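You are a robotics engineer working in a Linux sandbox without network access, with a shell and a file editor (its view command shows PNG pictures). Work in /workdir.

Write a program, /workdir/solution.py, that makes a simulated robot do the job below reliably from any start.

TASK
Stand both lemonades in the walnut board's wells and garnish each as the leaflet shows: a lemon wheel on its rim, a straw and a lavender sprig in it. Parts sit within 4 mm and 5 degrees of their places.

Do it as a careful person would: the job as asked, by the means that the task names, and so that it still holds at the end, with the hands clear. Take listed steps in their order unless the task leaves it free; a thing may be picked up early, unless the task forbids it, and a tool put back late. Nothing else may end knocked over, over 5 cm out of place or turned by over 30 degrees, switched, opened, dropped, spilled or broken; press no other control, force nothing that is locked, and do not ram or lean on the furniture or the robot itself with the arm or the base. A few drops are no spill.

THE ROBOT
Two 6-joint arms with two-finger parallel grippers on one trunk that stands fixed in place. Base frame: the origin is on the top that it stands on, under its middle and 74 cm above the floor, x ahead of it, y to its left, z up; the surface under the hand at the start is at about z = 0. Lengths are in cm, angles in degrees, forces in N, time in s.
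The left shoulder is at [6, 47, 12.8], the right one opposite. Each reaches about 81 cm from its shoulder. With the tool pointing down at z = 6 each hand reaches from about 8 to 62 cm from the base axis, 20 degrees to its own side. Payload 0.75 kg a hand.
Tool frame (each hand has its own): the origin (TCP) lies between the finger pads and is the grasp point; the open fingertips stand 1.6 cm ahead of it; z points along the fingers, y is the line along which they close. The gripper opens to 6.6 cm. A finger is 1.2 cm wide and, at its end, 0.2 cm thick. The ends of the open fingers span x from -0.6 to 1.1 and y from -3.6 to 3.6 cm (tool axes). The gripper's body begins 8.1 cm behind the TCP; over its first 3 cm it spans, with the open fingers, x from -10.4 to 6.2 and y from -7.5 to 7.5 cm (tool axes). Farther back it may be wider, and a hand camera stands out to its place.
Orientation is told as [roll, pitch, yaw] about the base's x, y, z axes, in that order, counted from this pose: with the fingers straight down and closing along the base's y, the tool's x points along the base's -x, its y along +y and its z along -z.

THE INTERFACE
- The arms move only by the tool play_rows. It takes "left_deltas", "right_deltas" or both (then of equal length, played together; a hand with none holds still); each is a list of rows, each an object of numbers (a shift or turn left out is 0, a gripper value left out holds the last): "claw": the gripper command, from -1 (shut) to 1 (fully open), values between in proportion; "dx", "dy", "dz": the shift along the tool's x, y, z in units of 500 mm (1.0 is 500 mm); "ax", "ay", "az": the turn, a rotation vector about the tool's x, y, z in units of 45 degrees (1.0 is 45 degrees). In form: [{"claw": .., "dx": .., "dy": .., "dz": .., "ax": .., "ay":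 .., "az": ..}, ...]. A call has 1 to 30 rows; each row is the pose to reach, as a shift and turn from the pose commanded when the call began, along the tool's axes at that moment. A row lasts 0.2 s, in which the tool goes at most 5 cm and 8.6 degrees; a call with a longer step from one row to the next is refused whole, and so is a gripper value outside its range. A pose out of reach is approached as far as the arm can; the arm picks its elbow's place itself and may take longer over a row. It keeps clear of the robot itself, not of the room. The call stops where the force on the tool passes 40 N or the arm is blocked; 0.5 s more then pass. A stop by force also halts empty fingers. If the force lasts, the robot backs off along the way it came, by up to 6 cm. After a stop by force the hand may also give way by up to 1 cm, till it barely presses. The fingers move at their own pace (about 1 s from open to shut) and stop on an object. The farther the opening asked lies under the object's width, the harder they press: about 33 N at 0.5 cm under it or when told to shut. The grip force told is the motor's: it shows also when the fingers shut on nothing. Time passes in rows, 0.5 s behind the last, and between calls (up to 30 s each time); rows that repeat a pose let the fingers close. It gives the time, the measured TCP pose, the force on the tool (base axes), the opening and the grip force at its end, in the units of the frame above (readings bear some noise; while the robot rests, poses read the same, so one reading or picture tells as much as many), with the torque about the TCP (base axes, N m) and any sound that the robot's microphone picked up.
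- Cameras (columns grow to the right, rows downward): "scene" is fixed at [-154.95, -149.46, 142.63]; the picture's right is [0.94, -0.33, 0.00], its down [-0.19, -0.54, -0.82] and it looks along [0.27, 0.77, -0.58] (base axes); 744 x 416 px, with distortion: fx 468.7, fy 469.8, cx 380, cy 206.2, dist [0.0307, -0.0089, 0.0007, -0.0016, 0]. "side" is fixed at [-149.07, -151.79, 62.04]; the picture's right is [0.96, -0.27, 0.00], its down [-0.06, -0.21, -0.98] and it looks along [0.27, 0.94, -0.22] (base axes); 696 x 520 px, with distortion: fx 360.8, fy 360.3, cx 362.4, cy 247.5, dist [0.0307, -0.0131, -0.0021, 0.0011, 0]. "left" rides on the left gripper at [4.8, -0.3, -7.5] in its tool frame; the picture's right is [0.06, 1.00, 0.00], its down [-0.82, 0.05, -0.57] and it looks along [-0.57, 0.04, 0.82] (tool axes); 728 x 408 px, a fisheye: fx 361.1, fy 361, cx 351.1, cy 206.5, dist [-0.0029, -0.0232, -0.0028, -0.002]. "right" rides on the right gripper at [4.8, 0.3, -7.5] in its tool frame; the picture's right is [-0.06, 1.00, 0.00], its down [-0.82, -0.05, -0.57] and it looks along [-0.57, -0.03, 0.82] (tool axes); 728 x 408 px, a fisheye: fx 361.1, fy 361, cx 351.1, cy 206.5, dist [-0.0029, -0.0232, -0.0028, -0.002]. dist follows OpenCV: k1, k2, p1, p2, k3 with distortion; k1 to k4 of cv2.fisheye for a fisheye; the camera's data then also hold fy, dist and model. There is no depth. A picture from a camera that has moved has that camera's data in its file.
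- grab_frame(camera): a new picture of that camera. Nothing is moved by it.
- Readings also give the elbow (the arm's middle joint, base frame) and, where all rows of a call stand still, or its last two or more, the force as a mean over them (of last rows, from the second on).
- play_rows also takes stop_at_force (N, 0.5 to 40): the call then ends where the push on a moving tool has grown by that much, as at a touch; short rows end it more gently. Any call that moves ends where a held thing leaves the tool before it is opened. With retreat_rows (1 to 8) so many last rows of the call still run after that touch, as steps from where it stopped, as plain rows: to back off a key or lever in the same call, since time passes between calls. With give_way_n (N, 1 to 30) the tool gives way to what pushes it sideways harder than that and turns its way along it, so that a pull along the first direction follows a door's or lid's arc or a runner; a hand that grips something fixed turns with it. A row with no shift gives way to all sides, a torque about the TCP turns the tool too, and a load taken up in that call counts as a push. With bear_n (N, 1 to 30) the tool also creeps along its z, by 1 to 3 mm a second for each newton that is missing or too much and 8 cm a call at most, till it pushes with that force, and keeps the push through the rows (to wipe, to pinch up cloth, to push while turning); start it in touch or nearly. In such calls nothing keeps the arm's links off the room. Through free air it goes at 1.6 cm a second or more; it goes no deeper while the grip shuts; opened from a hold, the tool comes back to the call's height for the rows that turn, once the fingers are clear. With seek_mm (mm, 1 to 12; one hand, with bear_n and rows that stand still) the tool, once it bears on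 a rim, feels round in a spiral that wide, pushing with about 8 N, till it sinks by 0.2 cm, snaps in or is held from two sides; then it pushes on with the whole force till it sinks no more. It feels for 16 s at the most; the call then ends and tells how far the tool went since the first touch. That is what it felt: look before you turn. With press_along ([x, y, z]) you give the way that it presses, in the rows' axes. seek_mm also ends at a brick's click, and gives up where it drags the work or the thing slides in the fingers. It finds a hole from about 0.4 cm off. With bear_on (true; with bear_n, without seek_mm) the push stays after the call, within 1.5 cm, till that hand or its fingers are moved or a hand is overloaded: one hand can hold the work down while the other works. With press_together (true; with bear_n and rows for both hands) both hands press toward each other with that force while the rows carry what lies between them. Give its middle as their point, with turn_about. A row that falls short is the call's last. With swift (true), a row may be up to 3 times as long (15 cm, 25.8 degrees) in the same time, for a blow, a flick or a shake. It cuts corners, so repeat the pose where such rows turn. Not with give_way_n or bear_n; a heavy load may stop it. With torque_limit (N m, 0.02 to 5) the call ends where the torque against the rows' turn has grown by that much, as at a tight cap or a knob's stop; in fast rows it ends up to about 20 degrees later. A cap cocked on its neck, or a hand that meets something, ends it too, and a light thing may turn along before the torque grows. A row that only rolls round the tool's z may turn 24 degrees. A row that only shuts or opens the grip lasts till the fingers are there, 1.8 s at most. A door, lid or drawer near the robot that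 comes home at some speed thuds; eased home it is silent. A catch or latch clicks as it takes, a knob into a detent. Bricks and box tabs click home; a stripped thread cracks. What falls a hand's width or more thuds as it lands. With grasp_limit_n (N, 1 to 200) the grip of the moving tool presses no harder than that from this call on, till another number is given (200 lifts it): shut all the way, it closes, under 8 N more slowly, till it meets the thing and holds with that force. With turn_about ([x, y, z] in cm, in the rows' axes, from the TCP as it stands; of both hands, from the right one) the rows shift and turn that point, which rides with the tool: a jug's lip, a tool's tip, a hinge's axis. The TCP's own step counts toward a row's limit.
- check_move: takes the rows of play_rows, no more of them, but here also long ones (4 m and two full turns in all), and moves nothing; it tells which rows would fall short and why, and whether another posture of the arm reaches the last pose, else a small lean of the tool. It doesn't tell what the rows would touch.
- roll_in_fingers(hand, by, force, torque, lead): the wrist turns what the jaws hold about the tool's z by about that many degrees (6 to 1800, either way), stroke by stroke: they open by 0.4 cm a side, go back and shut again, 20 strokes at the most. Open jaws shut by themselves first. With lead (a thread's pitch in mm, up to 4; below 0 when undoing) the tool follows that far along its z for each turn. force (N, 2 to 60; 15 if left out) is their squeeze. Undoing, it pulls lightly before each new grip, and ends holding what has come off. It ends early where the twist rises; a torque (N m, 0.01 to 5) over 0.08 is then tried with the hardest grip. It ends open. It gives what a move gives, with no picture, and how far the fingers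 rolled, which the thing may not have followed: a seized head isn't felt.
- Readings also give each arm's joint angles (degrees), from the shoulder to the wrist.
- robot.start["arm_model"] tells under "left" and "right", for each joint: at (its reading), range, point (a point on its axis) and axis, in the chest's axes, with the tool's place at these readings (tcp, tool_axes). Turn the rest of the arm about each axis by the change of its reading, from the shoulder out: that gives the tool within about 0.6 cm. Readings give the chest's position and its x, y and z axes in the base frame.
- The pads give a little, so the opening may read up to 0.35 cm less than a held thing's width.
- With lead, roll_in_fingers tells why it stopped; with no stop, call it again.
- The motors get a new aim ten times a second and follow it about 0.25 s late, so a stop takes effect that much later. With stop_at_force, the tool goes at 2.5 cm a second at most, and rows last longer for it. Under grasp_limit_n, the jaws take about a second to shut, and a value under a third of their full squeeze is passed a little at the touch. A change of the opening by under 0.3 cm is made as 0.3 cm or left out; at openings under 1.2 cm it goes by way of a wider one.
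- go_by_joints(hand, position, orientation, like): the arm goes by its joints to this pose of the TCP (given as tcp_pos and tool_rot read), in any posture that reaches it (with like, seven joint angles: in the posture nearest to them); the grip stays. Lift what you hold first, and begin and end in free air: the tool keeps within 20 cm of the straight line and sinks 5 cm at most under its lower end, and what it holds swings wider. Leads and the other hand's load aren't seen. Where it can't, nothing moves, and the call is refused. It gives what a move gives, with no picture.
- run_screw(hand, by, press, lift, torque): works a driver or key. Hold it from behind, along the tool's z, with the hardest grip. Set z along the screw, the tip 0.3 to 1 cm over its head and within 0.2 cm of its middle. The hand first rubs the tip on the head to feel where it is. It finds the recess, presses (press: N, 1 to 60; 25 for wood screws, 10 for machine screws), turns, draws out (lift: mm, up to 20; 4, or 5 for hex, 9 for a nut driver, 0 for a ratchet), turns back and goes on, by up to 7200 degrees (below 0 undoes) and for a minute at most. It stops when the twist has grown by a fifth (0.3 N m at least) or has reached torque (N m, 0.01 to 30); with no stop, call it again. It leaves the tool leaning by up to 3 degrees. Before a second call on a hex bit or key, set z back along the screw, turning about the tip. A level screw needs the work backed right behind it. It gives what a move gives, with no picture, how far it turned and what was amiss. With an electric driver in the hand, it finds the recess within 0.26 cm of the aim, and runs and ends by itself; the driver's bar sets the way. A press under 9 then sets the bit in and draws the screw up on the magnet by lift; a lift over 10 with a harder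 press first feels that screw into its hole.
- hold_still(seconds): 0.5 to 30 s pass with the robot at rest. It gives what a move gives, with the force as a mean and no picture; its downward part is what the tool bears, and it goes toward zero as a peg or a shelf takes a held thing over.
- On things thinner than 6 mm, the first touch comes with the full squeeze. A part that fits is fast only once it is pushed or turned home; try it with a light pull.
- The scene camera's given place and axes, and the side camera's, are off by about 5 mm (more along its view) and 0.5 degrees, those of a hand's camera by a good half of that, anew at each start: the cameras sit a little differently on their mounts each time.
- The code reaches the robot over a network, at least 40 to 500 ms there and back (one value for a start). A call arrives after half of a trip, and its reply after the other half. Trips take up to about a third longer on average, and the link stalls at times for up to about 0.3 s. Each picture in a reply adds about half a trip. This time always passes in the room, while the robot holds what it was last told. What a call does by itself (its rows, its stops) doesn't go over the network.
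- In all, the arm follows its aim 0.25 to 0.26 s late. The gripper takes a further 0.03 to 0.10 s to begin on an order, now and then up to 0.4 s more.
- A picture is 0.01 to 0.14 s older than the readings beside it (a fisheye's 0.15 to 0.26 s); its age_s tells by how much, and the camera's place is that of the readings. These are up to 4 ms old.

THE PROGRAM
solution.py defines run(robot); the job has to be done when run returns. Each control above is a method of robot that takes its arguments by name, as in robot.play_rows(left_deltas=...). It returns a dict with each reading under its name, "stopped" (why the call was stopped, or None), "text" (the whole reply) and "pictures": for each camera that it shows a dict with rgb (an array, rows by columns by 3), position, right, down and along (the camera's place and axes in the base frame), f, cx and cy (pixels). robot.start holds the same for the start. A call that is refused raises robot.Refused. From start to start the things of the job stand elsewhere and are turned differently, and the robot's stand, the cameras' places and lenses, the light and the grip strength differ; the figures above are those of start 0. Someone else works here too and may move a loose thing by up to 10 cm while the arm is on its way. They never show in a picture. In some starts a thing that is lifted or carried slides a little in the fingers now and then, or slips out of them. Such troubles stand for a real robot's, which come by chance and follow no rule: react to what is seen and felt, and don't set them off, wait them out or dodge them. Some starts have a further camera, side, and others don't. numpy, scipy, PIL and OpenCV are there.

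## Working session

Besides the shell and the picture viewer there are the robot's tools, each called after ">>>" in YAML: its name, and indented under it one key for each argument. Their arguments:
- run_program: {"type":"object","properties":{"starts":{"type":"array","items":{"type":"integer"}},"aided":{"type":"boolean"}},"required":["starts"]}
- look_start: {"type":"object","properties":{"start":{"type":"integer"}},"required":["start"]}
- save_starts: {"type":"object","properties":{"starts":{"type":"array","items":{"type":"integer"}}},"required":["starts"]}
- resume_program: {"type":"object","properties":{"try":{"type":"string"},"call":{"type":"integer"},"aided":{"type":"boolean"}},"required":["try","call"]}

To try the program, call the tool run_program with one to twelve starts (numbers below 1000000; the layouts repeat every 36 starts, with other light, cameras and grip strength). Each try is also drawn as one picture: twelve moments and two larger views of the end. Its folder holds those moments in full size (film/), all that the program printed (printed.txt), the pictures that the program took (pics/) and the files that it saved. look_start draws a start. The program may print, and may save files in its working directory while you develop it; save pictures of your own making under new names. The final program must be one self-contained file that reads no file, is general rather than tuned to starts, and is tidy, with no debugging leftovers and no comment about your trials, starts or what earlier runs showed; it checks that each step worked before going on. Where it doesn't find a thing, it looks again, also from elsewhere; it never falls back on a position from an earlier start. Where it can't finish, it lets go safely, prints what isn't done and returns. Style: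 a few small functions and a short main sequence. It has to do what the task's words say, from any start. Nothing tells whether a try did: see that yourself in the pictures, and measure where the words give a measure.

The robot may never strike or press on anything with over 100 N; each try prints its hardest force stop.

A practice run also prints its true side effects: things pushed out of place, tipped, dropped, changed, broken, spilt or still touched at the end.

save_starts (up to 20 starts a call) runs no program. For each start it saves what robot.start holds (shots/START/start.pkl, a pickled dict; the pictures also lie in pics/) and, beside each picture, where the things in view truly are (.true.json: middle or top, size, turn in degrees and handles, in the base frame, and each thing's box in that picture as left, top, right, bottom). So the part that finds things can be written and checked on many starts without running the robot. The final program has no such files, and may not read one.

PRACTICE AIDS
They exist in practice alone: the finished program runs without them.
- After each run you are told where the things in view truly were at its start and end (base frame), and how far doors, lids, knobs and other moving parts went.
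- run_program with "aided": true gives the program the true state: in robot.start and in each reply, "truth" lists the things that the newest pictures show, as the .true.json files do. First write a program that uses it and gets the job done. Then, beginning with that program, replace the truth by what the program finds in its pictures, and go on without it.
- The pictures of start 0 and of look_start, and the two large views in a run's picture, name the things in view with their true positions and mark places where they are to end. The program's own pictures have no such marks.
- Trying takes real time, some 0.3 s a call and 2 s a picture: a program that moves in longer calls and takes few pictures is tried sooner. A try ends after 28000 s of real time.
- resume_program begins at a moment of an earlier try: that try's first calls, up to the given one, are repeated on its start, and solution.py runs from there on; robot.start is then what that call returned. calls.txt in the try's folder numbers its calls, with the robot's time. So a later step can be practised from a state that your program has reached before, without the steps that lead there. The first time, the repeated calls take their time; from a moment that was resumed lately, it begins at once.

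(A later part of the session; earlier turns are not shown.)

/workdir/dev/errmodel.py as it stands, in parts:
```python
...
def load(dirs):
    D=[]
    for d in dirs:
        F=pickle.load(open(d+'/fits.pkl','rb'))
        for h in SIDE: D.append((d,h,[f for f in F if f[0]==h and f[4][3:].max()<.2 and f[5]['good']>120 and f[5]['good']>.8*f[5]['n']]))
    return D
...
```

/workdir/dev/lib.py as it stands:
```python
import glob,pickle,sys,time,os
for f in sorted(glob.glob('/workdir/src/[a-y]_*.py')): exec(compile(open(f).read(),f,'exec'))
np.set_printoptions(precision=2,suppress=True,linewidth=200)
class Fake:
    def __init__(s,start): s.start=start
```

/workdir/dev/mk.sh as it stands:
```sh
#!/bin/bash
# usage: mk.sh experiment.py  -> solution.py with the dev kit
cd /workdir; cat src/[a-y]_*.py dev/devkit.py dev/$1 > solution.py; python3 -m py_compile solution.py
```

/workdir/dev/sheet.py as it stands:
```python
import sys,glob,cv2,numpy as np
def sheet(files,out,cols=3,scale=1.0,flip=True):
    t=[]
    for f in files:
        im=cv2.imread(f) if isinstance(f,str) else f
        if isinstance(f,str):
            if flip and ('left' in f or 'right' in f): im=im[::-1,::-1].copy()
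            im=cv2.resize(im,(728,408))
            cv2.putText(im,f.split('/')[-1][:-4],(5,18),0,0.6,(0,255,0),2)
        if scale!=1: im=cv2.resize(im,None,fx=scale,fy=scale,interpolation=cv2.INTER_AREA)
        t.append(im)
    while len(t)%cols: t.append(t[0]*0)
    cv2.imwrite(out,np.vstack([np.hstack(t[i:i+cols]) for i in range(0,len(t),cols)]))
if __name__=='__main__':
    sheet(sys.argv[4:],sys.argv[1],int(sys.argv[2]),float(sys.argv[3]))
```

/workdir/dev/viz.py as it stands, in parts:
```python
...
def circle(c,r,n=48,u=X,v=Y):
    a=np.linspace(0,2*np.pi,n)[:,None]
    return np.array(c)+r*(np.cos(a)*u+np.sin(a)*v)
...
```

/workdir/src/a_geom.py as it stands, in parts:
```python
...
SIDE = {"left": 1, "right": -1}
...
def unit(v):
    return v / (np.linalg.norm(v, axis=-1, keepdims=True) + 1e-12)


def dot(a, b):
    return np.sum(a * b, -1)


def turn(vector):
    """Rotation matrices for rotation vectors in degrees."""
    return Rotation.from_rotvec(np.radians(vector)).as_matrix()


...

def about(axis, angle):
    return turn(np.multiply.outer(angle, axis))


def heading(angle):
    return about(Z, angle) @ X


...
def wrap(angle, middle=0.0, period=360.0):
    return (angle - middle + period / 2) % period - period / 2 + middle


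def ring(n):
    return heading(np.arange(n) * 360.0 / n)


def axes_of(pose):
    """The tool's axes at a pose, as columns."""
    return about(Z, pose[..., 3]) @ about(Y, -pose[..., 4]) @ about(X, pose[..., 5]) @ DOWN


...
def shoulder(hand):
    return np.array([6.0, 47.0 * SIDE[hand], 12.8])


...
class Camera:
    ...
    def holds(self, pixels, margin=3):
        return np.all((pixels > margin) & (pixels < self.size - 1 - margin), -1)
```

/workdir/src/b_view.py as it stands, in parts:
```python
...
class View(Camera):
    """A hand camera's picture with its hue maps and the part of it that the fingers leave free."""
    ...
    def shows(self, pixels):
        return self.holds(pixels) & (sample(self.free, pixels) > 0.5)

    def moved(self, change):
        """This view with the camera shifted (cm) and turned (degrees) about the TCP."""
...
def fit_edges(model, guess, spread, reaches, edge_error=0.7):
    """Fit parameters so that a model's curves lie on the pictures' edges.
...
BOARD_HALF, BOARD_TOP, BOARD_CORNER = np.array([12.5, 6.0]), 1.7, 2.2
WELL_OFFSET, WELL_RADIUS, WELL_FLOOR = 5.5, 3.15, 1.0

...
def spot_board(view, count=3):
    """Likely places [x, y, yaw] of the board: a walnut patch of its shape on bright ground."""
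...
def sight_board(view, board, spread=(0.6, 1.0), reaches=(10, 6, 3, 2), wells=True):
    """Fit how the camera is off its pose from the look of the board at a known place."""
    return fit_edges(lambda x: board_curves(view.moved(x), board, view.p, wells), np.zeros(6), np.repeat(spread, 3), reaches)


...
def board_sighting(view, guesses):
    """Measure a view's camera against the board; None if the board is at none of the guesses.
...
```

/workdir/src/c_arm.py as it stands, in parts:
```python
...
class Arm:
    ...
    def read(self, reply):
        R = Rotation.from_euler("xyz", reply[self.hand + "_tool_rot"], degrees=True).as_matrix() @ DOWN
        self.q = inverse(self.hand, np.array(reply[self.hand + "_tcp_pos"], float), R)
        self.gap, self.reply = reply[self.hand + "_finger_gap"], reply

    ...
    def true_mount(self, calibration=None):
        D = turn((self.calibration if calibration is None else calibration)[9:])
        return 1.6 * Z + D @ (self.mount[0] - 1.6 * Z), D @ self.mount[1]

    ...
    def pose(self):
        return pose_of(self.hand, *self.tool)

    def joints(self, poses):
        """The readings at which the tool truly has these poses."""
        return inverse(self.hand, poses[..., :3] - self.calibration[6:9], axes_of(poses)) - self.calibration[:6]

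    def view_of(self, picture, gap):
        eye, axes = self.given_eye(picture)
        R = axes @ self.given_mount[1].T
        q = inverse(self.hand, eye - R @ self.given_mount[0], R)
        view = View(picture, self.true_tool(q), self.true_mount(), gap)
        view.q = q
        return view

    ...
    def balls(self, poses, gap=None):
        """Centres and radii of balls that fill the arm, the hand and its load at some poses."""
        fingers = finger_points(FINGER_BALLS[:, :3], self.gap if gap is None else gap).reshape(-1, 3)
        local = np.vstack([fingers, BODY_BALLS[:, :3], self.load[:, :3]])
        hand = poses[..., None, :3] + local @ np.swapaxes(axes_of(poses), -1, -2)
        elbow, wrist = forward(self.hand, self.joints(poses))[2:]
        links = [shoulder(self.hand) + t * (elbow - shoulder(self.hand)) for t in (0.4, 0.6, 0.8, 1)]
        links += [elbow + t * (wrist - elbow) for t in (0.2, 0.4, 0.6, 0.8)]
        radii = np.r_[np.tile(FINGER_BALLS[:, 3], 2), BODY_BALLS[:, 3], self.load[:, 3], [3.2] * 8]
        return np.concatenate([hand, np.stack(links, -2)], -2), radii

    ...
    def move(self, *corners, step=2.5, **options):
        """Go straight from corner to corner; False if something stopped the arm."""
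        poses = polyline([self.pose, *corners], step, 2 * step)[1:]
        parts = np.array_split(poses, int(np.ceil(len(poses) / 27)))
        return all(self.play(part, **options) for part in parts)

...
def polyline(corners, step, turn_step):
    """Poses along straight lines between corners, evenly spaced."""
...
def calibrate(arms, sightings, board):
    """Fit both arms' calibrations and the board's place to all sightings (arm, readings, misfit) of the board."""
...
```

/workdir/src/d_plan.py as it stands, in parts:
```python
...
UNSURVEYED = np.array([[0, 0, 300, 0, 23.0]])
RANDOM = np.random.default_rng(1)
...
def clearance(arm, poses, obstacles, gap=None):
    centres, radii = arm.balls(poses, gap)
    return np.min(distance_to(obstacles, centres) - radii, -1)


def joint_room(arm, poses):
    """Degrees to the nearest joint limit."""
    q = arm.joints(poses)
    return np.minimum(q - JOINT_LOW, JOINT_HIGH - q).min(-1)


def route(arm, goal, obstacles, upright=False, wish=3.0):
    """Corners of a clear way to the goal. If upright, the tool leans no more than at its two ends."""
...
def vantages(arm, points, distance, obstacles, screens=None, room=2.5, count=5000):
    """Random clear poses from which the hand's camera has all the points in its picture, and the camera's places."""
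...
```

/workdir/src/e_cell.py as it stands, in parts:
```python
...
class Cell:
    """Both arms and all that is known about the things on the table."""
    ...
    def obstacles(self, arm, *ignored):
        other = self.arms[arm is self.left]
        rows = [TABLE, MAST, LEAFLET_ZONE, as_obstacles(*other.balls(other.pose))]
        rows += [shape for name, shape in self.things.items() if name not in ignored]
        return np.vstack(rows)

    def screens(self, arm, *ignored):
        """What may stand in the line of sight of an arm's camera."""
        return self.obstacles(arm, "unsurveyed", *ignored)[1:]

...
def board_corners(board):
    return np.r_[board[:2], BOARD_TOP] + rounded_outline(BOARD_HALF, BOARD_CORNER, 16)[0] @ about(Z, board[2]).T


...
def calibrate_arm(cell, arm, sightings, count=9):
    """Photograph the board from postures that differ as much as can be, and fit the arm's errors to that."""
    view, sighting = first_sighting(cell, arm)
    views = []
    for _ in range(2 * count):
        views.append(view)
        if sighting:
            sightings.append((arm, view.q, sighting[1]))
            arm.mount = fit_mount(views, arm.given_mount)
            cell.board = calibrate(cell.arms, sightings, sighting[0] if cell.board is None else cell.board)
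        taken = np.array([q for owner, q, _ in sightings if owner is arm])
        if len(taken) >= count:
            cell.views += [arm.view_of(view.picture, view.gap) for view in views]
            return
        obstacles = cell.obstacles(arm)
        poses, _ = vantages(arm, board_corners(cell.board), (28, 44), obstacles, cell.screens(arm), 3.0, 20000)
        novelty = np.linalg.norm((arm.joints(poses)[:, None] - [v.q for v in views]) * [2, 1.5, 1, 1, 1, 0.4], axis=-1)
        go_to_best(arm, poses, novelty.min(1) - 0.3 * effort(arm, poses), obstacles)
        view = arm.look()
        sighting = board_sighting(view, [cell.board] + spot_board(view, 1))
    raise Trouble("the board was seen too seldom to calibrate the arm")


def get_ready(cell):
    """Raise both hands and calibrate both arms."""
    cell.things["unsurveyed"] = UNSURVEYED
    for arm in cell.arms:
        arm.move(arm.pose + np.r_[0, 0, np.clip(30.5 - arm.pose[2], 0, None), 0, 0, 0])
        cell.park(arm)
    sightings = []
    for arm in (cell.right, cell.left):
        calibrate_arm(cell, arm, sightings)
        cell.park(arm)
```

```bash
cd /workdir && python3 - <<'E'
s=open('src/a_geom.py').read()
s=s.replace('''def about(axis, angle):
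    return turn(np.multiply.outer(angle, axis))
''','''def about(axis, angle):
    """Rotation matrices for turns about a unit axis."""
    angle, K = np.radians(angle), np.cross(np.eye(3), axis)
    return np.eye(3) + np.multiply.outer(np.sin(angle), K) + np.multiply.outer(1 - np.cos(angle), K @ K)
''')
open('src/a_geom.py','w').write(s)
E
cat > /tmp/t.py <<'E'
exec(open('/workdir/dev/lib.py').read())
print(np.abs(about(Z,30)-turn(Z*30)).max(), np.abs(about(Y,np.array([10,20.]))-turn(np.array([[0,10,0],[0,20,0.]]))).max())
st=pickle.load(open('/workdir/shots/3/start.pkl','rb'))
cell=Cell(Fake(st)); cell.things['unsurveyed']=UNSURVEYED
for a in cell.arms:
    print(a.pose)
    t=time.time(); print(route(a,np.array([19, 38*SIDE[a.hand], 33, -50*SIDE[a.hand], 10, 0.0]),cell.obstacles(a)),time.time()-t)
    t=time.time(); p,e=vantages(a,board_corners(np.array([20,-3,90.])),(28,44),cell.obstacles(a),cell.screens(a),3.0,20000); print(len(p),time.time()-t)
E
python3 /tmp/t.py; dev/mk.sh ex4.py
```

```text
0.0 1.1102230246251565e-16
[31.25 16.46 24.4  -0.2  -0.6   0.7 ]Traceback (most recent call last):
  File "/tmp/t.py", line 7, in <module>
    t=time.time(); print(route(a,np.array([19, 38*SIDE[a.hand], 33, -50*SIDE[a.hand], 10, 0.0]),cell.obstacles(a)),time.time()-t)
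                         ~~~~~^^^^^^^^^^^^^^^^^^^^^^^^^^^^^^^^^^^^^^^^^^^^^^^^^^^^^^^^^^^^^^^^^^^^^^^^^^^^^^^^^^^^
  File "/workdir/src/d_plan.py", line 74, in route
    raise Trouble(f"no clear way for the {arm.hand} arm")
Trouble: no clear way for the left arm
```

```bash
cd /workdir && cat > /tmp/t.py <<'E'
exec(open('/workdir/dev/lib.py').read())
st=pickle.load(open('/workdir/shots/3/start.pkl','rb'))
cell=Cell(Fake(st)); cell.things['unsurveyed']=UNSURVEYED
for a in cell.arms:
    a.q=a.joints(a.pose+[0,0,6,0,0,0]); g=np.array([19, 38*SIDE[a.hand], 33, -50*SIDE[a.hand], 10, 0.0])
    print(a.pose, a.q, a.joints(g), clearance(a,np.array([a.pose,g]),cell.obstacles(a)), joint_room(a,np.array([a.pose,g])))
    print(joint_room(a,polyline([a.pose,g],2,5)))
    t=time.time(); print(route(a,g,cell.obstacles(a)),time.time()-t)
    a.q=a.joints(g)
    t=time.time(); p,e=vantages(a,board_corners(np.array([20,-3,90.])),(28,44),cell.obstacles(a),cell.screens(a),3.0,20000); print(len(p),time.time()-t)
E
python3 /tmp/t.py
```

```text
[31.25 16.46 30.4  -0.2  -0.6   0.7 ] [ 50.41  10.53  61.67   0.01 108.72  50.21] [ 30.5  -39.72 104.13   3.46 106.13 -18.27] [-2.04 -2.64] [13.28 15.87]
[13.28 15.1  16.6  17.81 18.77 19.48 19.95 20.17 20.14 19.86 19.31 18.49 17.36 15.87]Traceback (most recent call last):
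  File "/tmp/t.py", line 8, in <module>
    t=time.time(); print(route(a,g,cell.obstacles(a)),time.time()-t)
                         ~~~~~^^^^^^^^^^^^^^^^^^^^^^^
  File "/workdir/src/d_plan.py", line 74, in route
    raise Trouble(f"no clear way for the {arm.hand} arm")
Trouble: no clear way for the left arm
```

```bash
cd /workdir && sed -i 's/for t in (0.4, 0.6, 0.8, 1)\]/for t in (0.55, 0.7, 0.85, 1)]/' src/c_arm.py && python3 /tmp/t.py && dev/mk.sh ex4.py
```

```text
[31.25 16.46 30.4  -0.2  -0.6   0.7 ] [ 50.41  10.53  61.67   0.01 108.72  50.21] [ 30.5  -39.72 104.13   3.46 106.13 -18.27] [2.22 1.4 ] [13.28 15.87]
[13.28 15.1  16.6  17.81 18.77 19.48 19.95 20.17 20.14 19.86 19.31 18.49 17.36 15.87]
[array([ 19.,  38.,  33., -50.,  10.,   0.])] 0.004031658172607422
11 0.1999802589416504
[27.9  -6.86 32.25  0.4  -0.5  -0.7 ] [ 61.33  38.11  11.31   0.13 131.43  61.02] [ 30.5  -39.72 104.13   3.46 106.13 -18.27] [-2.46  1.4 ] [-9.43 15.87]
[-9.43  2.39  6.71  9.77 12.14 14.05 15.59 16.83 17.79 18.51 18.99 19.23 19.26 19.06 18.64 17.98 17.07 15.87]
[array([ 19., -38.,  33.,  50.,  10.,   0.])] 0.0041353702545166016
18 0.18815255165100098
```

```bash
cd /workdir && python3 - <<'E'
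s=open('src/e_cell.py').read()
s=s.replace("""        arm.move(arm.pose + np.r_[0, 0, np.clip(30.5 - arm.pose[2], 0, None), 0, 0, 0])
""","""        back = 6 * unit((shoulder(arm.hand) - arm.pose[:3])[:2])
        arm.move(np.r_[arm.pose[:2] + back, 30.5, arm.pose[3:]])
""")
open('src/e_cell.py','w').write(s)
E
cat > /tmp/t2.py <<'E'
exec(open('/workdir/dev/lib.py').read())
st=pickle.load(open('/workdir/shots/3/start.pkl','rb'))
cell=Cell(Fake(st)); cell.things['unsurveyed']=UNSURVEYED
for a in cell.arms: a.q=a.joints(np.array([19, 38*SIDE[a.hand], 33, -50*SIDE[a.hand], 10, 0.0]))
arm=cell.left; points=board_corners(np.array([20,-3,90.]));count=20000;distance=(28,44)
eye = View(arm.picture, (np.zeros(3), np.eye(3)), arm.true_mount(), arm.gap)
angles = RANDOM.uniform([-175, -35, -50], [175, 65, 50], (count, 3)) + [-65 * SIDE[arm.hand], 0, 0]
R = axes_of(np.pad(angles, ((0, 0), (3, 0))))
rays = eye.rays(RANDOM.uniform([0.25, 0.1], [0.75, 0.8], (count, 2)) * eye.size)
target = eye.p + rays * RANDOM.uniform(*distance, (count, 1))
poses = np.c_[points.mean(0) - np.einsum("nij,nj->ni", R, target), angles]
pixels = eye.pixels((points - poses[:, None, :3]) @ R)
a=joint_room(arm,poses)>2; b=np.mean(eye.holds(pixels, 14) & eye.shows(pixels), 1); c=clearance(arm,poses,cell.obstacles(arm))>3
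print(a.mean(),(b==1).mean(),(b>.8).mean(),c.mean(),(a&c).mean(),(a&c&(b==1)).sum(),(a&c&(b>.8)).sum())
E
python3 /tmp/t2.py
```

```text
0.3687 0.14455 0.3915 0.00635 0.0056 11 42
```

```bash
cd /workdir && sed -i 's/(28, 44)/(36, 52)/' src/e_cell.py && sed -i 's/distance=(28,44)/distance=(36,52)/' /tmp/t2.py && python3 /tmp/t2.py && dev/mk.sh ex4.py
```

```text
0.2989 0.24105 0.4683 0.02795 0.0256 95 231
```

>>> run_program:
  starts: [3]
  aided: true

```text
start 3: the program ran to its end; ended at 378 s after 210 calls; force stops 0; side effects: spilled 179 ml or g; something was spilt; picture: runs/009_start3/film.png
truly, at the start (base frame, cm): walnut serving board middle [18.0, 4.5, 0.9], turned -93.0 degrees; slim lemonade glass middle [5.2, 10.1, 7.5], turned -68.0 degrees; slit lemon wheel middle [20.1, -21.1, 3.2], turned 9.0 degrees; copper straw middle [33.7, -22.4, 10.6], turned -70.0 degrees; cut lavender sprig middle [29.3, 18.6, 11.2], turned -89.0 degrees; slim lemonade glass middle [7.5, 26.5, 7.5], turned -72.0 degrees; slit lemon wheel middle [21.0, -26.6, 3.2], turned 9.0 degrees; copper straw middle [35.6, -27.7, 10.6], turned -70.0 degrees; cut lavender sprig middle [15.7, 32.7, 11.2], turned -91.0 degrees; leaflet middle [48.0, 12.8, 13.3], turned -103.0 degrees; white bud vase middle [28.6, 21.1, 3.5], turned -88.0 degrees; steel garnish dish middle [23.8, -23.3, 1.8], turned -81.0 degrees; bamboo straw holder middle [34.6, -25.0, 2.5], turned -70.0 degrees; white bud vase middle [14.6, 35.0, 3.5], turned -89.0 degrees
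truly, at the end (base frame, cm): walnut serving board middle [18.0, 4.5, 0.9], turned -93.0 degrees; slim lemonade glass middle [17.8, -1.4, 8.3], turned -58.0 degrees; slit lemon wheel middle [20.1, -21.1, 3.2], turned 9.0 degrees; copper straw middle [33.7, -22.4, 10.6], turned -70.0 degrees; cut lavender sprig middle [32.0, 19.0, 11.2], turned -77.0 degrees; slim lemonade glass middle [25.1, 21.5, 2.7], turned 19.0 degrees; copper straw middle [35.6, -27.7, 10.6], turned -70.0 degrees; cut lavender sprig middle [15.9, 32.7, 11.2], turned -92.0 degrees; white bud vase middle [31.0, 21.4, 3.5], turned -77.0 degrees; steel garnish dish middle [23.8, -23.3, 1.8], turned -81.0 degrees; white bud vase middle [14.6, 35.0, 3.5], turned -89.0 degrees; leaflet middle [48.0, 12.8, 13.3], turned -103.0 degrees; bamboo straw holder middle [34.6, -25.0, 2.5], turned -70.0 degrees
```

```bash
cd /workdir && cat runs/009_start3/out.txt | cut -c1-230; ls runs/009_start3 runs/009_start3/pics | head -70 | tr '\n' ' '
```

```text
 190.7 [17.84  4.5  86.7 ] [array([ 1.38, -0.13, -0.4 , -3.34, -0.04, -2.68, -0.06, -0.09, -0.28,  0.18,  0.02,  0.01]), array([-0.55, -0.01,  0.38, -0.47,  2.69, -0.19,  0.06,  0.09, -0.07,  0.04,  0.07, -0.  ])]
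 190.7 gauge -0.30095087541195653 [-0.18  0.09  0.  ]
 190.7 clear 4.284398555755615 [  5.07  10.16  12.5  -90.    30.     0.  ]
 217.4 pose [  5.08  10.38  12.43 -90.2   29.83   0.06] F [0.5, 1.0, -0.6] gap 6.6 grip 0.0
 221.9 pose [  5.06  10.34  12.46 -90.1   29.84   0.06] F [0.4, 0.5, 0.1] gap 5.61 grip 21.5 [0. 0. 0. 0. 0.]
 234.1 pose [  5.11  10.35  16.52 -89.93  29.75   0.17] F [0.6, -1.2, -3.3] gap 5.61 grip 22.1 [ 0.1 -0.   4.1  0.   0. ]
 248.4 pose [ 17.39  -0.72  15.16 -76.3   29.67  -0.28] F [1.1, -0.8, -4.4] gap 5.61 grip 22.3 true-well [ -0.01   0.19   2.4  -57.3    1.  ]
 269.9 2.4 pose [ 17.56  -0.88  14.77 -76.54  29.74   0.12] F [0.1, 1.2, -3.7] gap 5.61 grip 21.7 true-well [  0.19  -0.01   2.   -57.3    1.  ]
 271.8 2 pose [ 17.57  -0.97  14.49 -76.5   30.04   0.13] F [0.9, -1.3, -3.8] gap 5.61 grip 21.5 true-well [  0.19  -0.11   1.7  -57.3    0.  ]
 273.7 1.6 pose [ 17.38  -0.92  13.8  -76.52  29.75  -0.03] F [0.0, 0.6, -3.5] gap 5.61 grip 21.8 true-well [ -0.01  -0.11   1.1  -57.3    2.  ]
 275.4 1.2 pose [ 17.4   -0.92  13.61 -76.55  29.85  -0.12] F [-0.9, 1.3, -2.9] gap 5.61 grip 21.9 true-well [ -0.01  -0.21   0.9  -57.3    2.  ]
 277.2 0.8 pose [ 17.4   -1.1   13.6  -76.13  30.59  -0.07] F [0.3, 1.2, -0.6] gap 5.61 grip 21.8 true-well [ -0.01  -0.31   0.9  -56.3    1.  ]
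 279.3 0.4 pose [ 17.45  -1.31  13.55 -76.28  30.98  -0.13] F [0.0, -0.5, 2.3] gap 5.61 grip 21.8 true-well [ -0.01  -0.41   0.8  -57.3    0.  ]
 281.6 0 pose [ 17.52  -1.35  13.46 -77.26  31.5    0.33] F [-1.0, -1.0, 6.0] gap 5.58 grip 21.4 true-well [  0.09  -0.41   0.8  -58.3    0.  ]
 285.4 pose [ 17.46  -1.09  13.08 -77.33  30.99   0.37] F [-0.8, -0.5, 0.6] gap 6.6 grip 0.1 true-well [  0.09  -0.41   0.8  -58.3    0.  ]
 291.2 true-well [  0.09  -0.41   0.8  -58.3    0.  ]
 291.2 clear 3.5368159294128416 [  7.45  26.55  12.5  -30.    30.     0.  ]
 314.7 pose [  7.27  26.66  12.56 -30.28  29.84  -0.13] F [0.1, 1.4, 0.8] gap 6.6 grip 0.1
 319.4 pose [  7.27  26.66  12.52 -30.29  29.93  -0.03] F [0.7, 1.0, 2.0] gap 5.61 grip 22.0 [-0.1 -0.1  0.   0.   1. ]
 325.9 pose [  7.29  26.71  16.7  -29.74  29.71  -0.14] F [-0.9, -2.5, -3.3] gap 5.61 grip 21.9 [0.  0.  4.2 0.  1. ]
 338.1 pose [ 18.08  10.23  15.81 -72.26  30.01   0.11] F [-1.3, 1.8, -5.3] gap 5.61 grip 22.2 true-well [   0.11   -0.09    3.3  -114.3     1.  ]
 354.8 2.4 pose [ 18.09  10.17  15.17 -71.36  30.48  -0.1 ] F [0.9, -1.0, -2.7] gap 5.61 grip 22.2 true-well [   0.11   -0.19    2.6  -113.3     1.  ]
 356.9 2 pose [ 18.06  10.16  14.71 -71.9   30.44   0.18] F [1.2, -1.4, -2.6] gap 5.61 grip 21.9 true-well [   0.11   -0.19    2.1  -113.3     1.  ]
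 359.0 1.6 pose [ 18.07  10.19  14.26 -71.75  30.55   0.07] F [0.9, 0.7, -0.8] gap 5.61 grip 21.6 true-well [   0.01   -0.09    1.7  -113.3     1.  ]
 360.8 1.2 pose [ 18.04  10.13  14.29 -71.88  30.85   0.19] F [-0.5, 1.5, -1.2] gap 5.61 grip 22.2 true-well [   0.01   -0.19    1.7  -114.3     1.  ]
 363.0 0.8 pose [ 18.23   9.96  14.25 -71.58  31.66   0.06] F [-0.7, 3.0, 6.7] gap 5.61 grip 22.2 true-well [   0.11   -0.29    1.7  -113.3     0.  ]
 365.5 0.4 pose [ 18.26   9.9   14.14 -71.93  31.94   0.09] F [-0.7, 3.5, 10.5] gap 5.61 grip 21.8 true-well [   0.21   -0.29    1.7  -113.3     0.  ]
 368.2 0 pose [ 18.17  10.14  12.88 -72.01  30.92   0.03] F [0.5, 3.4, 7.8] gap 5.46 grip 18.7 true-well [   0.01    0.01    1.6  -107.3     3.  ]
 371.8 pose [ 18.03  10.29  12.53 -71.39  29.77  -0.4 ] F [0.2, 1.6, -0.7] gap 6.54 grip 0.1 true-well [ 7.17 11.47 -4.8  20.7  89.  ]
 377.5 true-well [ 6.87 11.47 -4.8  18.7  89.  ]
 377.5 real 345 s
runs/009_start3: calls.txt film film.png out.txt pics printed.txt rec.pkl solution.py  runs/009_start3/pics: 000_left.json 000_left.png 000_right.json 000_right.png 000_scene.json 000_scene.png 000_side.json 000_side.png 009_right.json 009_right.png 013_right.json 013_right.png 017_right.json 017_right.png 023_right.json 023_right.png 027_right.json 027_right.png 033_right.json 033_right.png 037_right.json 037_right.png 043_right.json 043_right.png 047_right.json 047_right.png 052_left.json 052_left.png 056_left.json 056_left.png 060_left.json 060_left.png 064_left.json 064_left.png 071_left.json 071_left.png 075_left.json 075_left.png 078_left.json 078_left.png 083_left.json 083_left.png 088_left.json 088_left.png 091_scene.json 091_scene.png 101_left.json 101_left.png 106_left.json 106_left.png 112_left.json 112_left.png 116_left.json 116_left.png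 117_scene.json 117_scene.png 126_left.json 126_left.png 128_scene.json 
```

```bash
cd /workdir && python3 - <<'E'
import pickle
d=pickle.load(open('runs/009_start3/rec.pkl','rb'))
for i,r in enumerate(d['rec']): 
    if r['tag']: print(i,r['n'],r['hand'],r['tag'],end=' | ')
E
cd runs/009_start3/pics; python3 ../../../dev/sheet.py /tmp/s.png 3 0.85 $(ls *_left.png *_right.png | sort | awk -F_ '$1>100' | head -12)
```

```text
18 77 left glass above | 19 82 left glass above | 20 87 left glass around | 21 91 left glass held | 22 101 left glass lifted | 23 111 left glass over well | 24 115 right watch | 25 118 right watch | 26 121 right watch | 27 137 right watch down | 28 142 left glass left | 29 144 right glass left | 30 152 left glass above | 31 156 left glass above | 32 161 left glass around | 33 165 left glass held | 34 171 left glass lifted | 35 179 left glass over well | 36 183 right watch | 37 186 right watch | 38 202 right watch down | 39 207 left glass left | 40 209 right glass left | 
```

View /tmp/s.png

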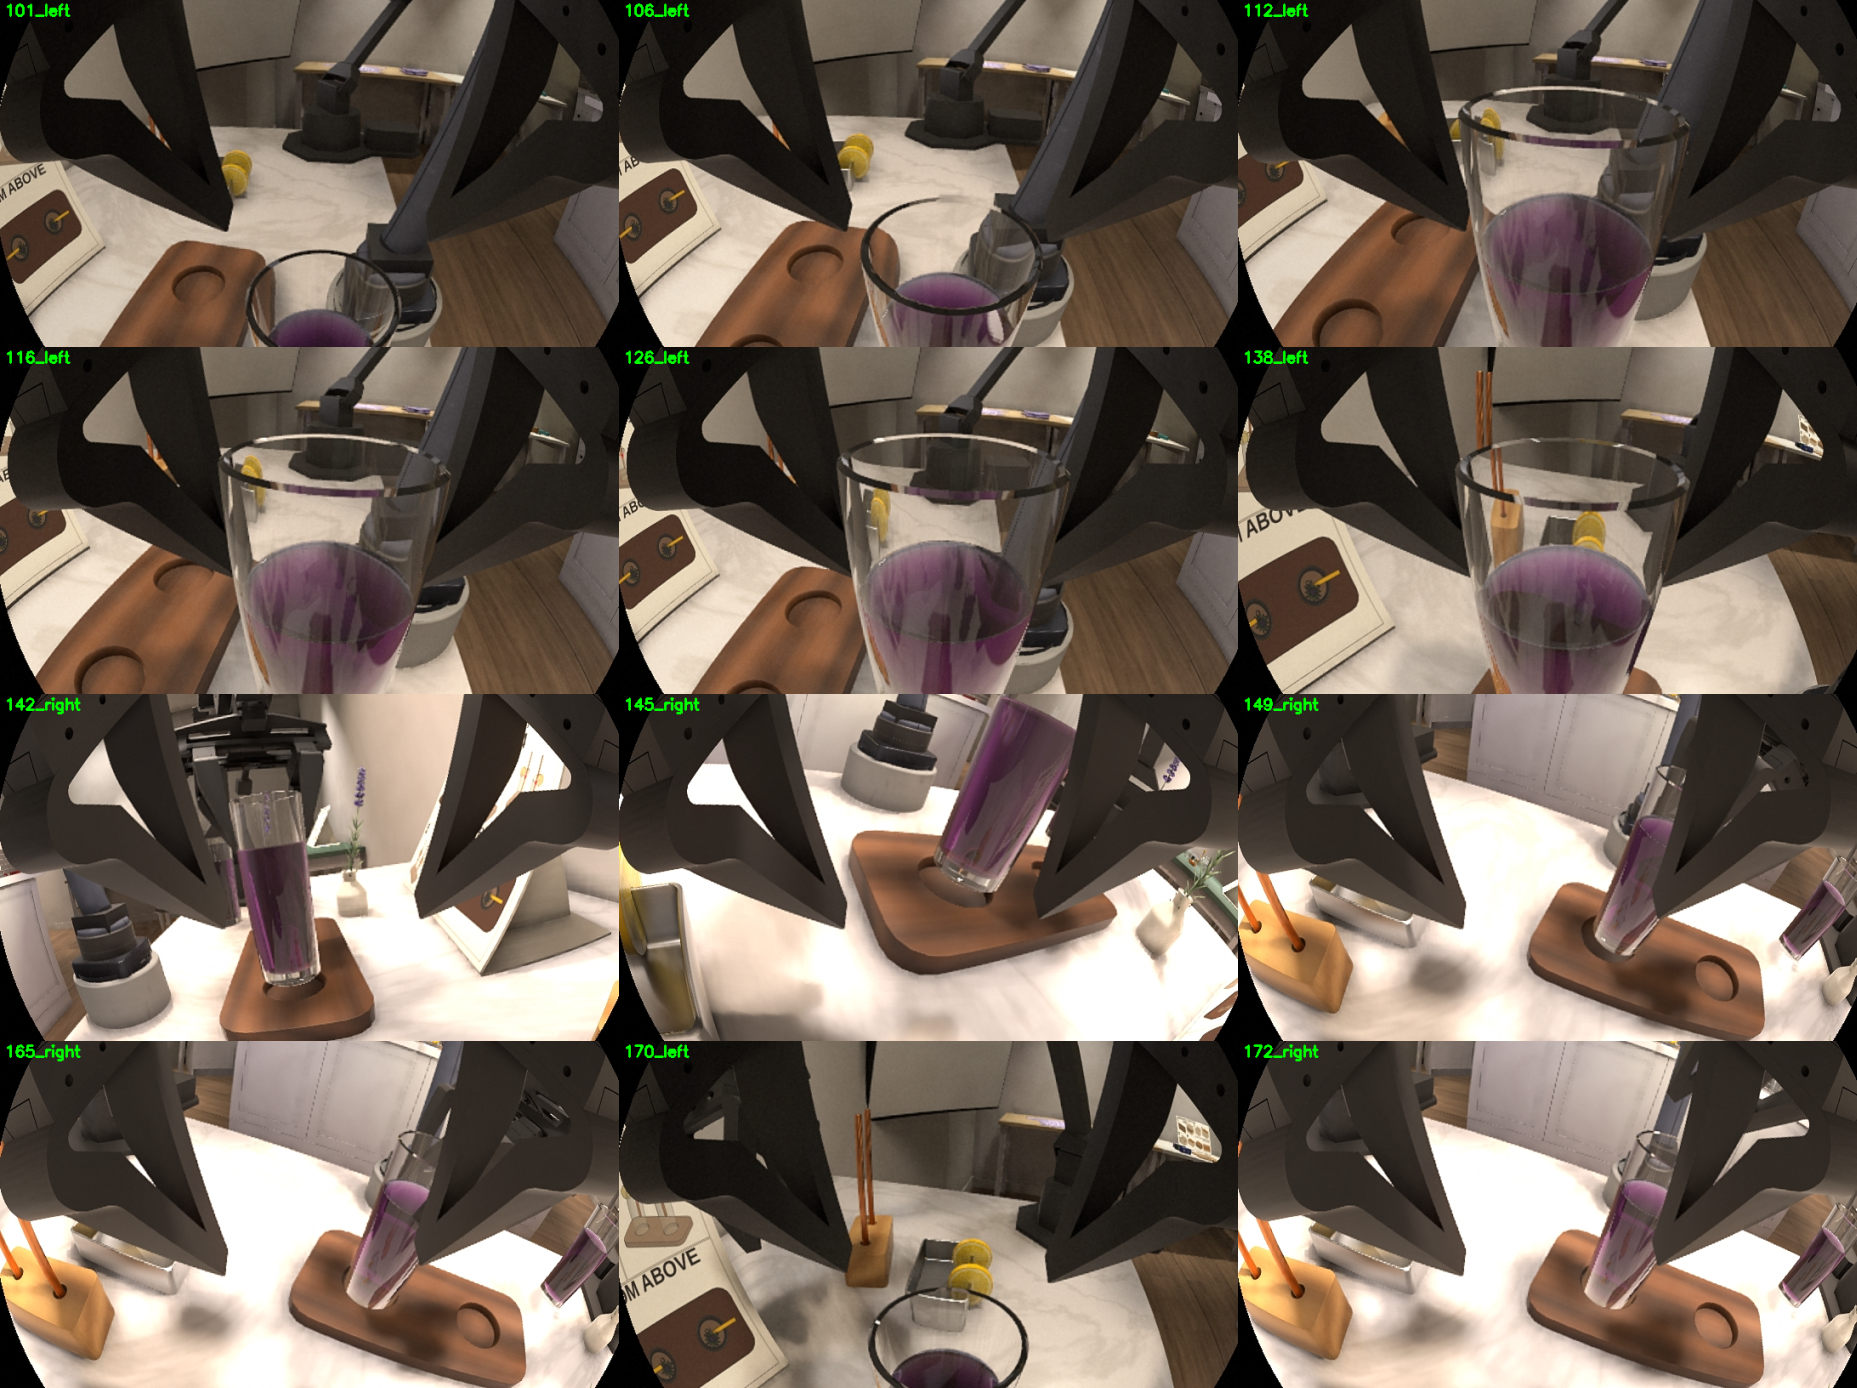

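```bash
cd /workdir && cat > dev/rec.py <<'E'
exec(open('/workdir/dev/lib.py').read())
exec(open('/workdir/dev/sheet.py').read().split("if __name__")[0])
def load(run):
    d=pickle.load(open(glob.glob(f'/workdir/runs/{run}*/rec.pkl')[0],'rb'))
    cell=Cell(Fake(d['start'])); cell.board=d['board']
    for a in cell.arms: a.calibration,a.mount=d['cal'][a.hand]
    views=[]
    for r in d['rec']:
        v=cell.arms[r['hand']=='right'].view_of(r['picture'],r['gap']); v.tag,v.hand,v.truth,v.reply=r['tag'],r['hand'],r['truth'],r['reply']; views.append(v)
    return d,cell,views
KEY={'walnut': 'board', 'slim': 'glass', 'slit': 'wheel', 'copper': 'straw', 'cut': 'sprig', 'white': 'vase', 'bamboo': 'holder', 'steel': 'dish'}
def in_cell(d,T):
    a,R,s=d['gauge'];out={}
    for t in T: out.setdefault(KEY.get(t['name'].split()[0],t['name']),[]).append(np.r_[R@t['centre']+s,t['yaw']+a,t['tilt']])
    return out
def draw(view,curves,zoom=3,box=None,size=None,flip=True,gain=1.0,text=''):
    """curves: list of (points, colour)"""
    px=[view.pixels(np.asarray(c[0]).reshape(-1,3)) for c in curves]
    if box is None:
        allp=np.vstack(px); c=(allp.min(0)+allp.max(0))/2
        if size is None: size=(200,140)
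        box=(c-np.array(size)/2).round().astype(int).tolist()+list(size)
    x,y,w,h=box
    M=np.array([[zoom,0,-x*zoom],[0,zoom,-y*zoom]],float)
    im=cv2.warpAffine(np.clip(view.picture['rgb'][...,::-1]*gain,0,255).astype(np.uint8),M,(int(w*zoom),int(h*zoom)),flags=cv2.INTER_CUBIC)
    for p,c in zip(px,curves):
        for u in (p-[x,y])*zoom:
            if np.all(np.abs(u)<1e4): cv2.circle(im,tuple((u*16).astype(int).tolist()),16,c[1],-1,cv2.LINE_AA,4)
    if flip: im=im[::-1,::-1].copy()
    if text: cv2.putText(im,text,(4,16),0,0.5,(0,255,0),1,cv2.LINE_AA)
    return im
E
cat > /tmp/t.py <<'E'
exec(open('/workdir/dev/rec.py').read())
d,cell,V=load('009')
def wells(view,x,eye):
    b=cell.board;out=[]
    for s in (1,-1):
        well=np.r_[b[:2],0]+s*x[0]*heading(b[2])+x[2]*heading(b[2]+90)+x[3]*heading(b[2])
        far=ring(60)[dot(ring(60),unit(well-eye))>0.1]
        out.append((view,(well+BOARD_TOP*Z+x[1]*far,np.cross(Z,far),far),well_edge))
    return out
ims=[]
for i in list(range(0,23))+[24,25,26,27,29]:
    v=V[i]; f=sight_board(v,cell.board,wells=False); w=v.moved(f.x)
    g=fit_edges(lambda x:wells(w,x,w.p),[5.7,2.7,0,0],np.array([.5,.5,.3,.3]),(8,5,3,2))
    print(i,f.x,f.count,round(f.share,2),'|',g.x,g.count,round(g.share,2))
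    if i in(18,19,25,26,27,3):
        b=cell.board
        cur=[(np.r_[b[:2],z]+s*g.x[0]*heading(b[2])+g.x[1]*ring(40),c) for s in((1,) if i in(26,27) else (-1,)) for z,c in((1.7,(0,255,0)),(.8,(255,255,0)))]
        ims.append(draw(w,cur,5,size=(120,90),gain=1.3))
sheet(ims,'/tmp/s.png',3)
E
python3 /tmp/t.py
```

```text
0 [-0.06  0.02 -0.31  0.22 -0.23 -0.1 ] 139 0.99 | [ 6.02  2.72  0.01 -0.08] 54 1.0
1 [-0.06 -0.06  0.18 -0.26 -0.17 -0.07] 140 1.0 | [ 5.98  2.77  0.05 -0.1 ] 55 1.0
2 [-0.19  0.05  0.32 -0.21 -0.34 -0.17] 139 0.99 | [ 5.98  2.75 -0.01 -0.04] 54 1.0
3 [-0.08  0.05 -0.07 -0.01 -0.16  0.05] 133 0.95 | [ 5.98  2.78  0.04 -0.02] 50 1.0Traceback (most recent call last):
  File "/tmp/t.py", line 13, in <module>
    g=fit_edges(lambda x:wells(w,x,w.p),[5.7,2.7,0,0],np.array([.5,.5,.3,.3]),(8,5,3,2))
  File "/workdir/src/b_view.py", line 110, in fit_edges
    miss = misses(x)
  File "/workdir/src/b_view.py", line 106, in misses
    return np.concatenate([dot(view.pixels(curve[0][found]) - hits[found], normals[found])
                                           ~~~~~~~~^^^^^^^
IndexError: boolean index did not match indexed array along axis 0; size of axis is 27 but size of corresponding boolean axis is 26
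```

View /tmp/s.png

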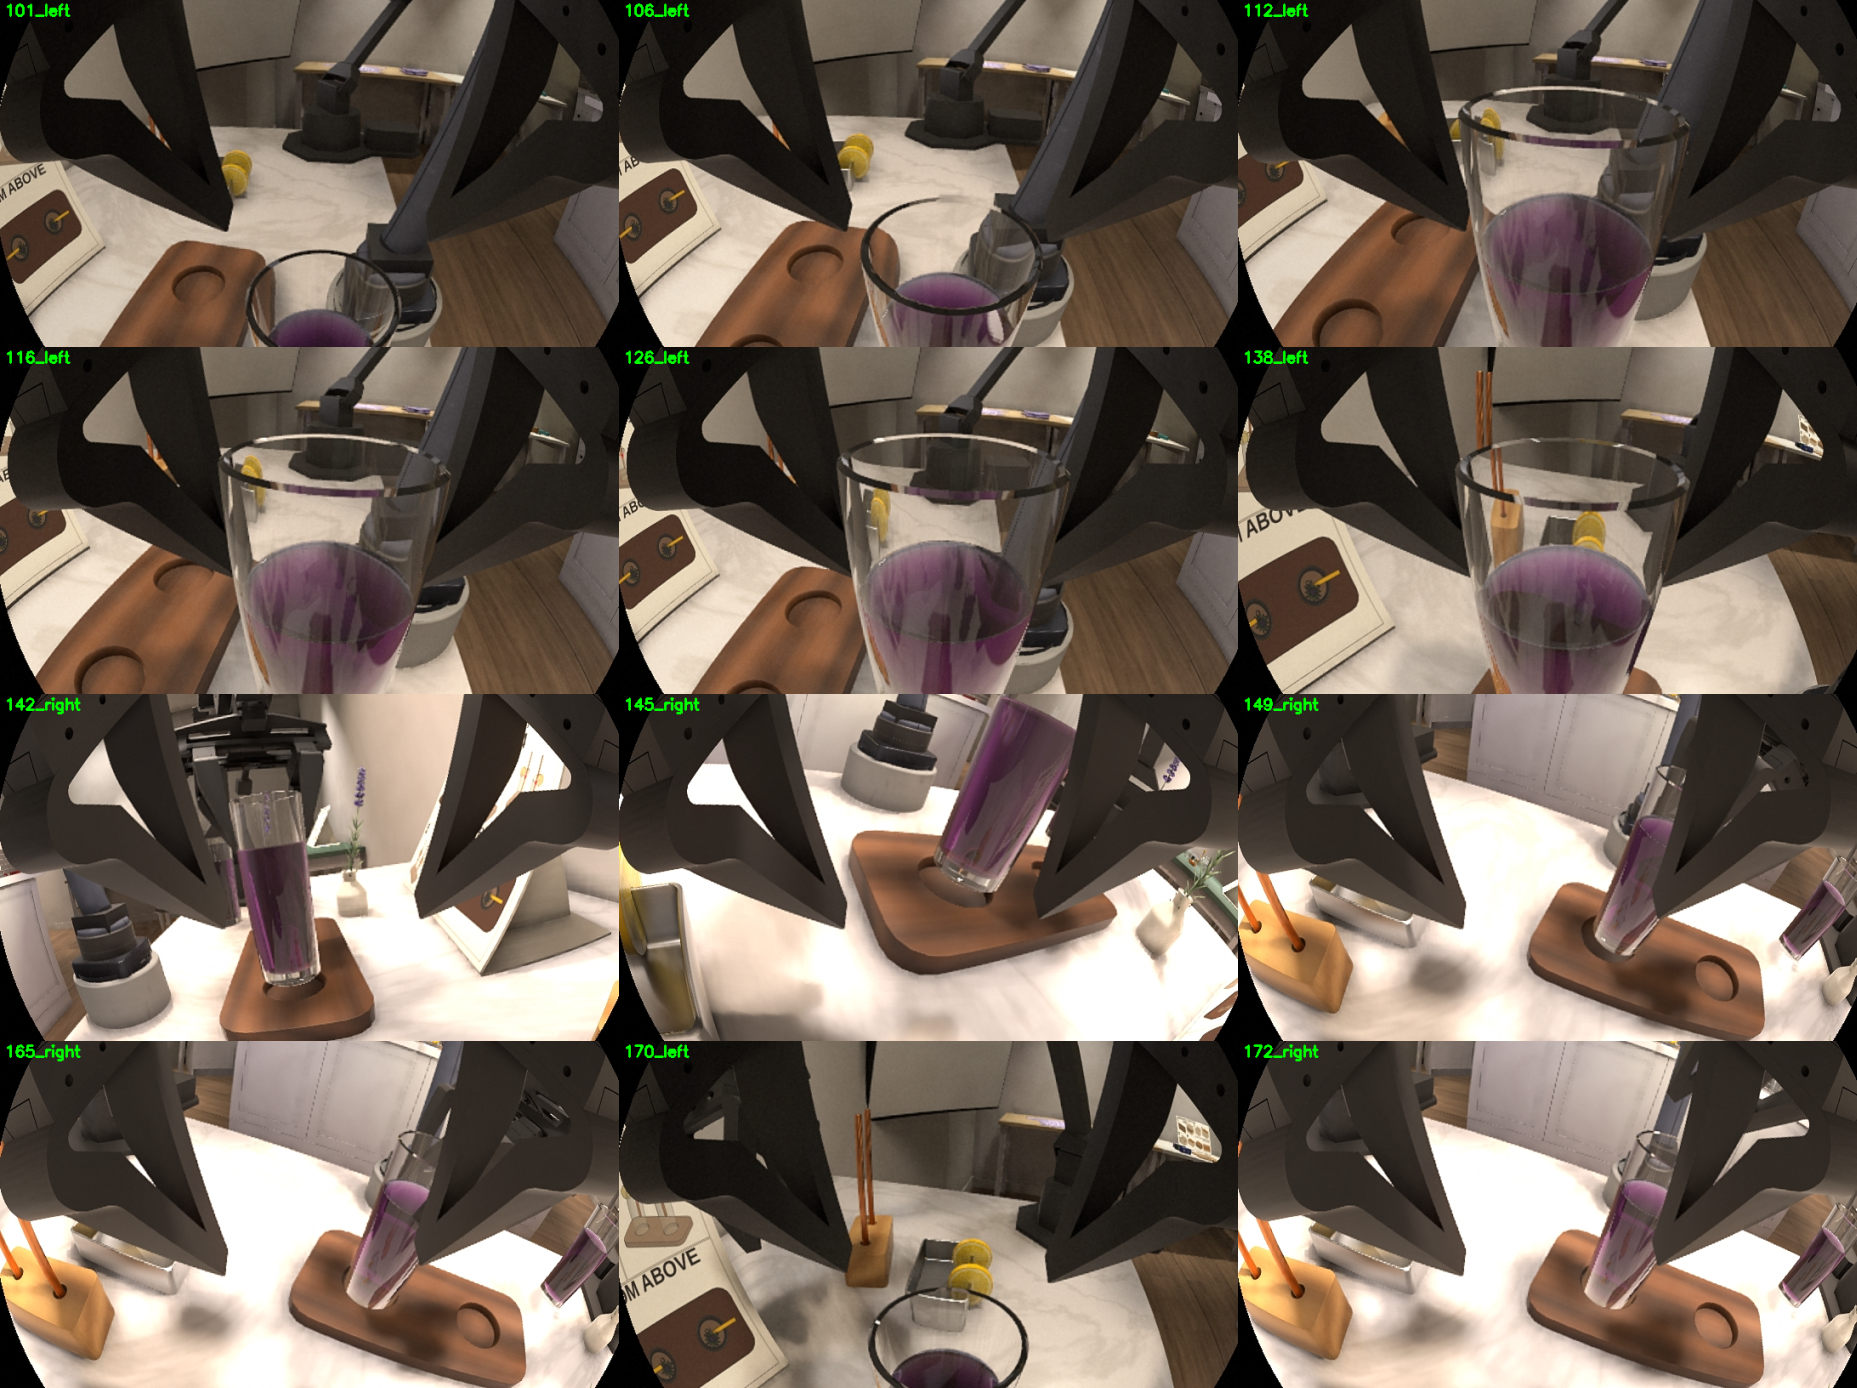

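```bash
cd /workdir && sed -i 's/WELL_OFFSET, WELL_RADIUS, WELL_FLOOR = 5.5, 3.15, 1.0/WELL_OFFSET, WELL_RADIUS, WELL_FLOOR = 6.0, 2.75, 0.8/' src/b_view.py && cat > /tmp/t.py <<'E'
exec(open('/workdir/dev/rec.py').read())
d,cell,V=load('009')
# recalibrate with the right wells
S=[]
for a in cell.arms: a.calibration=np.zeros(12)
for i in range(18):
    a=cell.arms[V[i].hand=='right']; v=a.view_of(V[i].picture,V[i].gap); s=board_sighting(v,spot_board(v))
    if s: S.append((a,v.q,s[1]))
b=calibrate(cell.arms,S,cell.board);print(len(S),b,[a.calibration for a in cell.arms]);cell.board=b
T0=d['start']['truth'];tb=[t for t in T0 if 'board' in t['name']][0]
a=wrap(b[2]-tb['yaw'],0,180);R=about(Z,a);d['gauge']=a,R,np.r_[b[:2],0]-R@np.r_[tb['centre'][:2],0];print(d['gauge'][0],d['gauge'][2])
W=[]
for v in V:
    w=cell.arms[v.hand=='right'].view_of(v.picture,v.gap);w.truth=v.truth;W.append(w)
for i in range(18):
    f=sight_board(W[i],b);print(i,f.x,f.count,round(f.share,2))
G,C,Yl=(0,255,0),(255,255,0),(0,255,255)
ims=[]
for i,k in((24,0),(25,0),(36,1)):
    w=W[i].moved(sight_board(W[i],b).x);g=in_cell(d,W[i].truth)['glass'][k];print(g)
    cur=[(g[:3]-7.5*Z+2.45*ring(30),G),(g[:3]+7.5*Z+2.9*ring(30),G),(g[:3]+3.5*Z+2.58*ring(30),Yl)]
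    ims.append(draw(w,cur,2.5,size=(220,280)))
for i in(18,19,20):
    g=in_cell(d,W[i].truth)['glass'][0]
    ims.append(draw(W[i],[(g[:3]+7.5*Z+2.9*ring(40),G),(g[:3]+7.5*Z+2.7*ring(40),G),(g[:3]+3.5*Z+2.58*ring(30),Yl)],550/300,size=(300,382),gain=1.4)[:700,:550])
sheet([cv2.resize(i,(550,700)) for i in ims],'/tmp/s.png',3)
E
python3 /tmp/t.py
```

```text
18 [17.82  4.5  86.73] [array([ 1.36, -0.1 , -0.4 , -3.32, -0.03, -2.65, -0.06, -0.1 , -0.25,  0.18,  0.02,  0.01]), array([-0.54,  0.04,  0.35, -0.48,  2.7 , -0.2 ,  0.06,  0.1 , -0.02,  0.04,  0.08, -0.  ])]
-0.2705841575698287 [-0.2   0.08  0.  ]
0 [-0.11  0.03 -0.2   0.14 -0.35 -0.09] 173 0.99
1 [-0.08 -0.06  0.24 -0.3  -0.13 -0.09] 174 1.0
2 [-0.21  0.07  0.36 -0.25 -0.43 -0.12] 172 0.99
3 [-0.08 -0.01 -0.11  0.07 -0.16  0.04] 164 0.96
4 [ 0.14 -0.08 -0.07  0.11  0.18  0.13] 170 0.98
5 [ 0.04 -0.25 -0.11  0.24  0.04 -0.05] 163 1.0
6 [-0.04  0.24  0.12 -0.11 -0.11  0.09] 168 1.0
7 [-0.17  0.23  0.14 -0.27 -0.28 -0.16] 169 0.98
8 [-0.11  0.01  0.03  0.2  -0.36 -0.02] 173 0.99
9 [-0.09  0.05 -0.03 -0.1  -0.06  0.02] 172 0.99
10 [ 0.02 -0.02  0.13  0.01  0.31  0.07] 154 0.89
11 [ 0.12 -0.13 -0.01  0.13  0.11 -0.09] 173 1.0
12 [-0.07  0.09 -0.04 -0.17 -0.16 -0.03] 165 1.0
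13 [-0.12  0.28 -0.14 -0.36 -0.25  0.01] 149 0.96
14 [ 0.01 -0.02 -0.01  0.02 -0.03 -0.05] 165 0.95
15 [-0.03 -0.01  0.09  0.17 -0.01  0.03] 170 0.98
16 [ 0.12  0.06 -0.12 -0.05  0.22 -0.05] 163 0.99
17 [-0.05 -0.24  0.16  0.33  0.12  0.13] 163 0.95
[ 17.5   -0.9   10.   -57.27   1.  ]
[ 17.5   -0.9   10.   -57.27   1.  ]
[  18.25    9.9    10.8  -114.27    1.  ]
```

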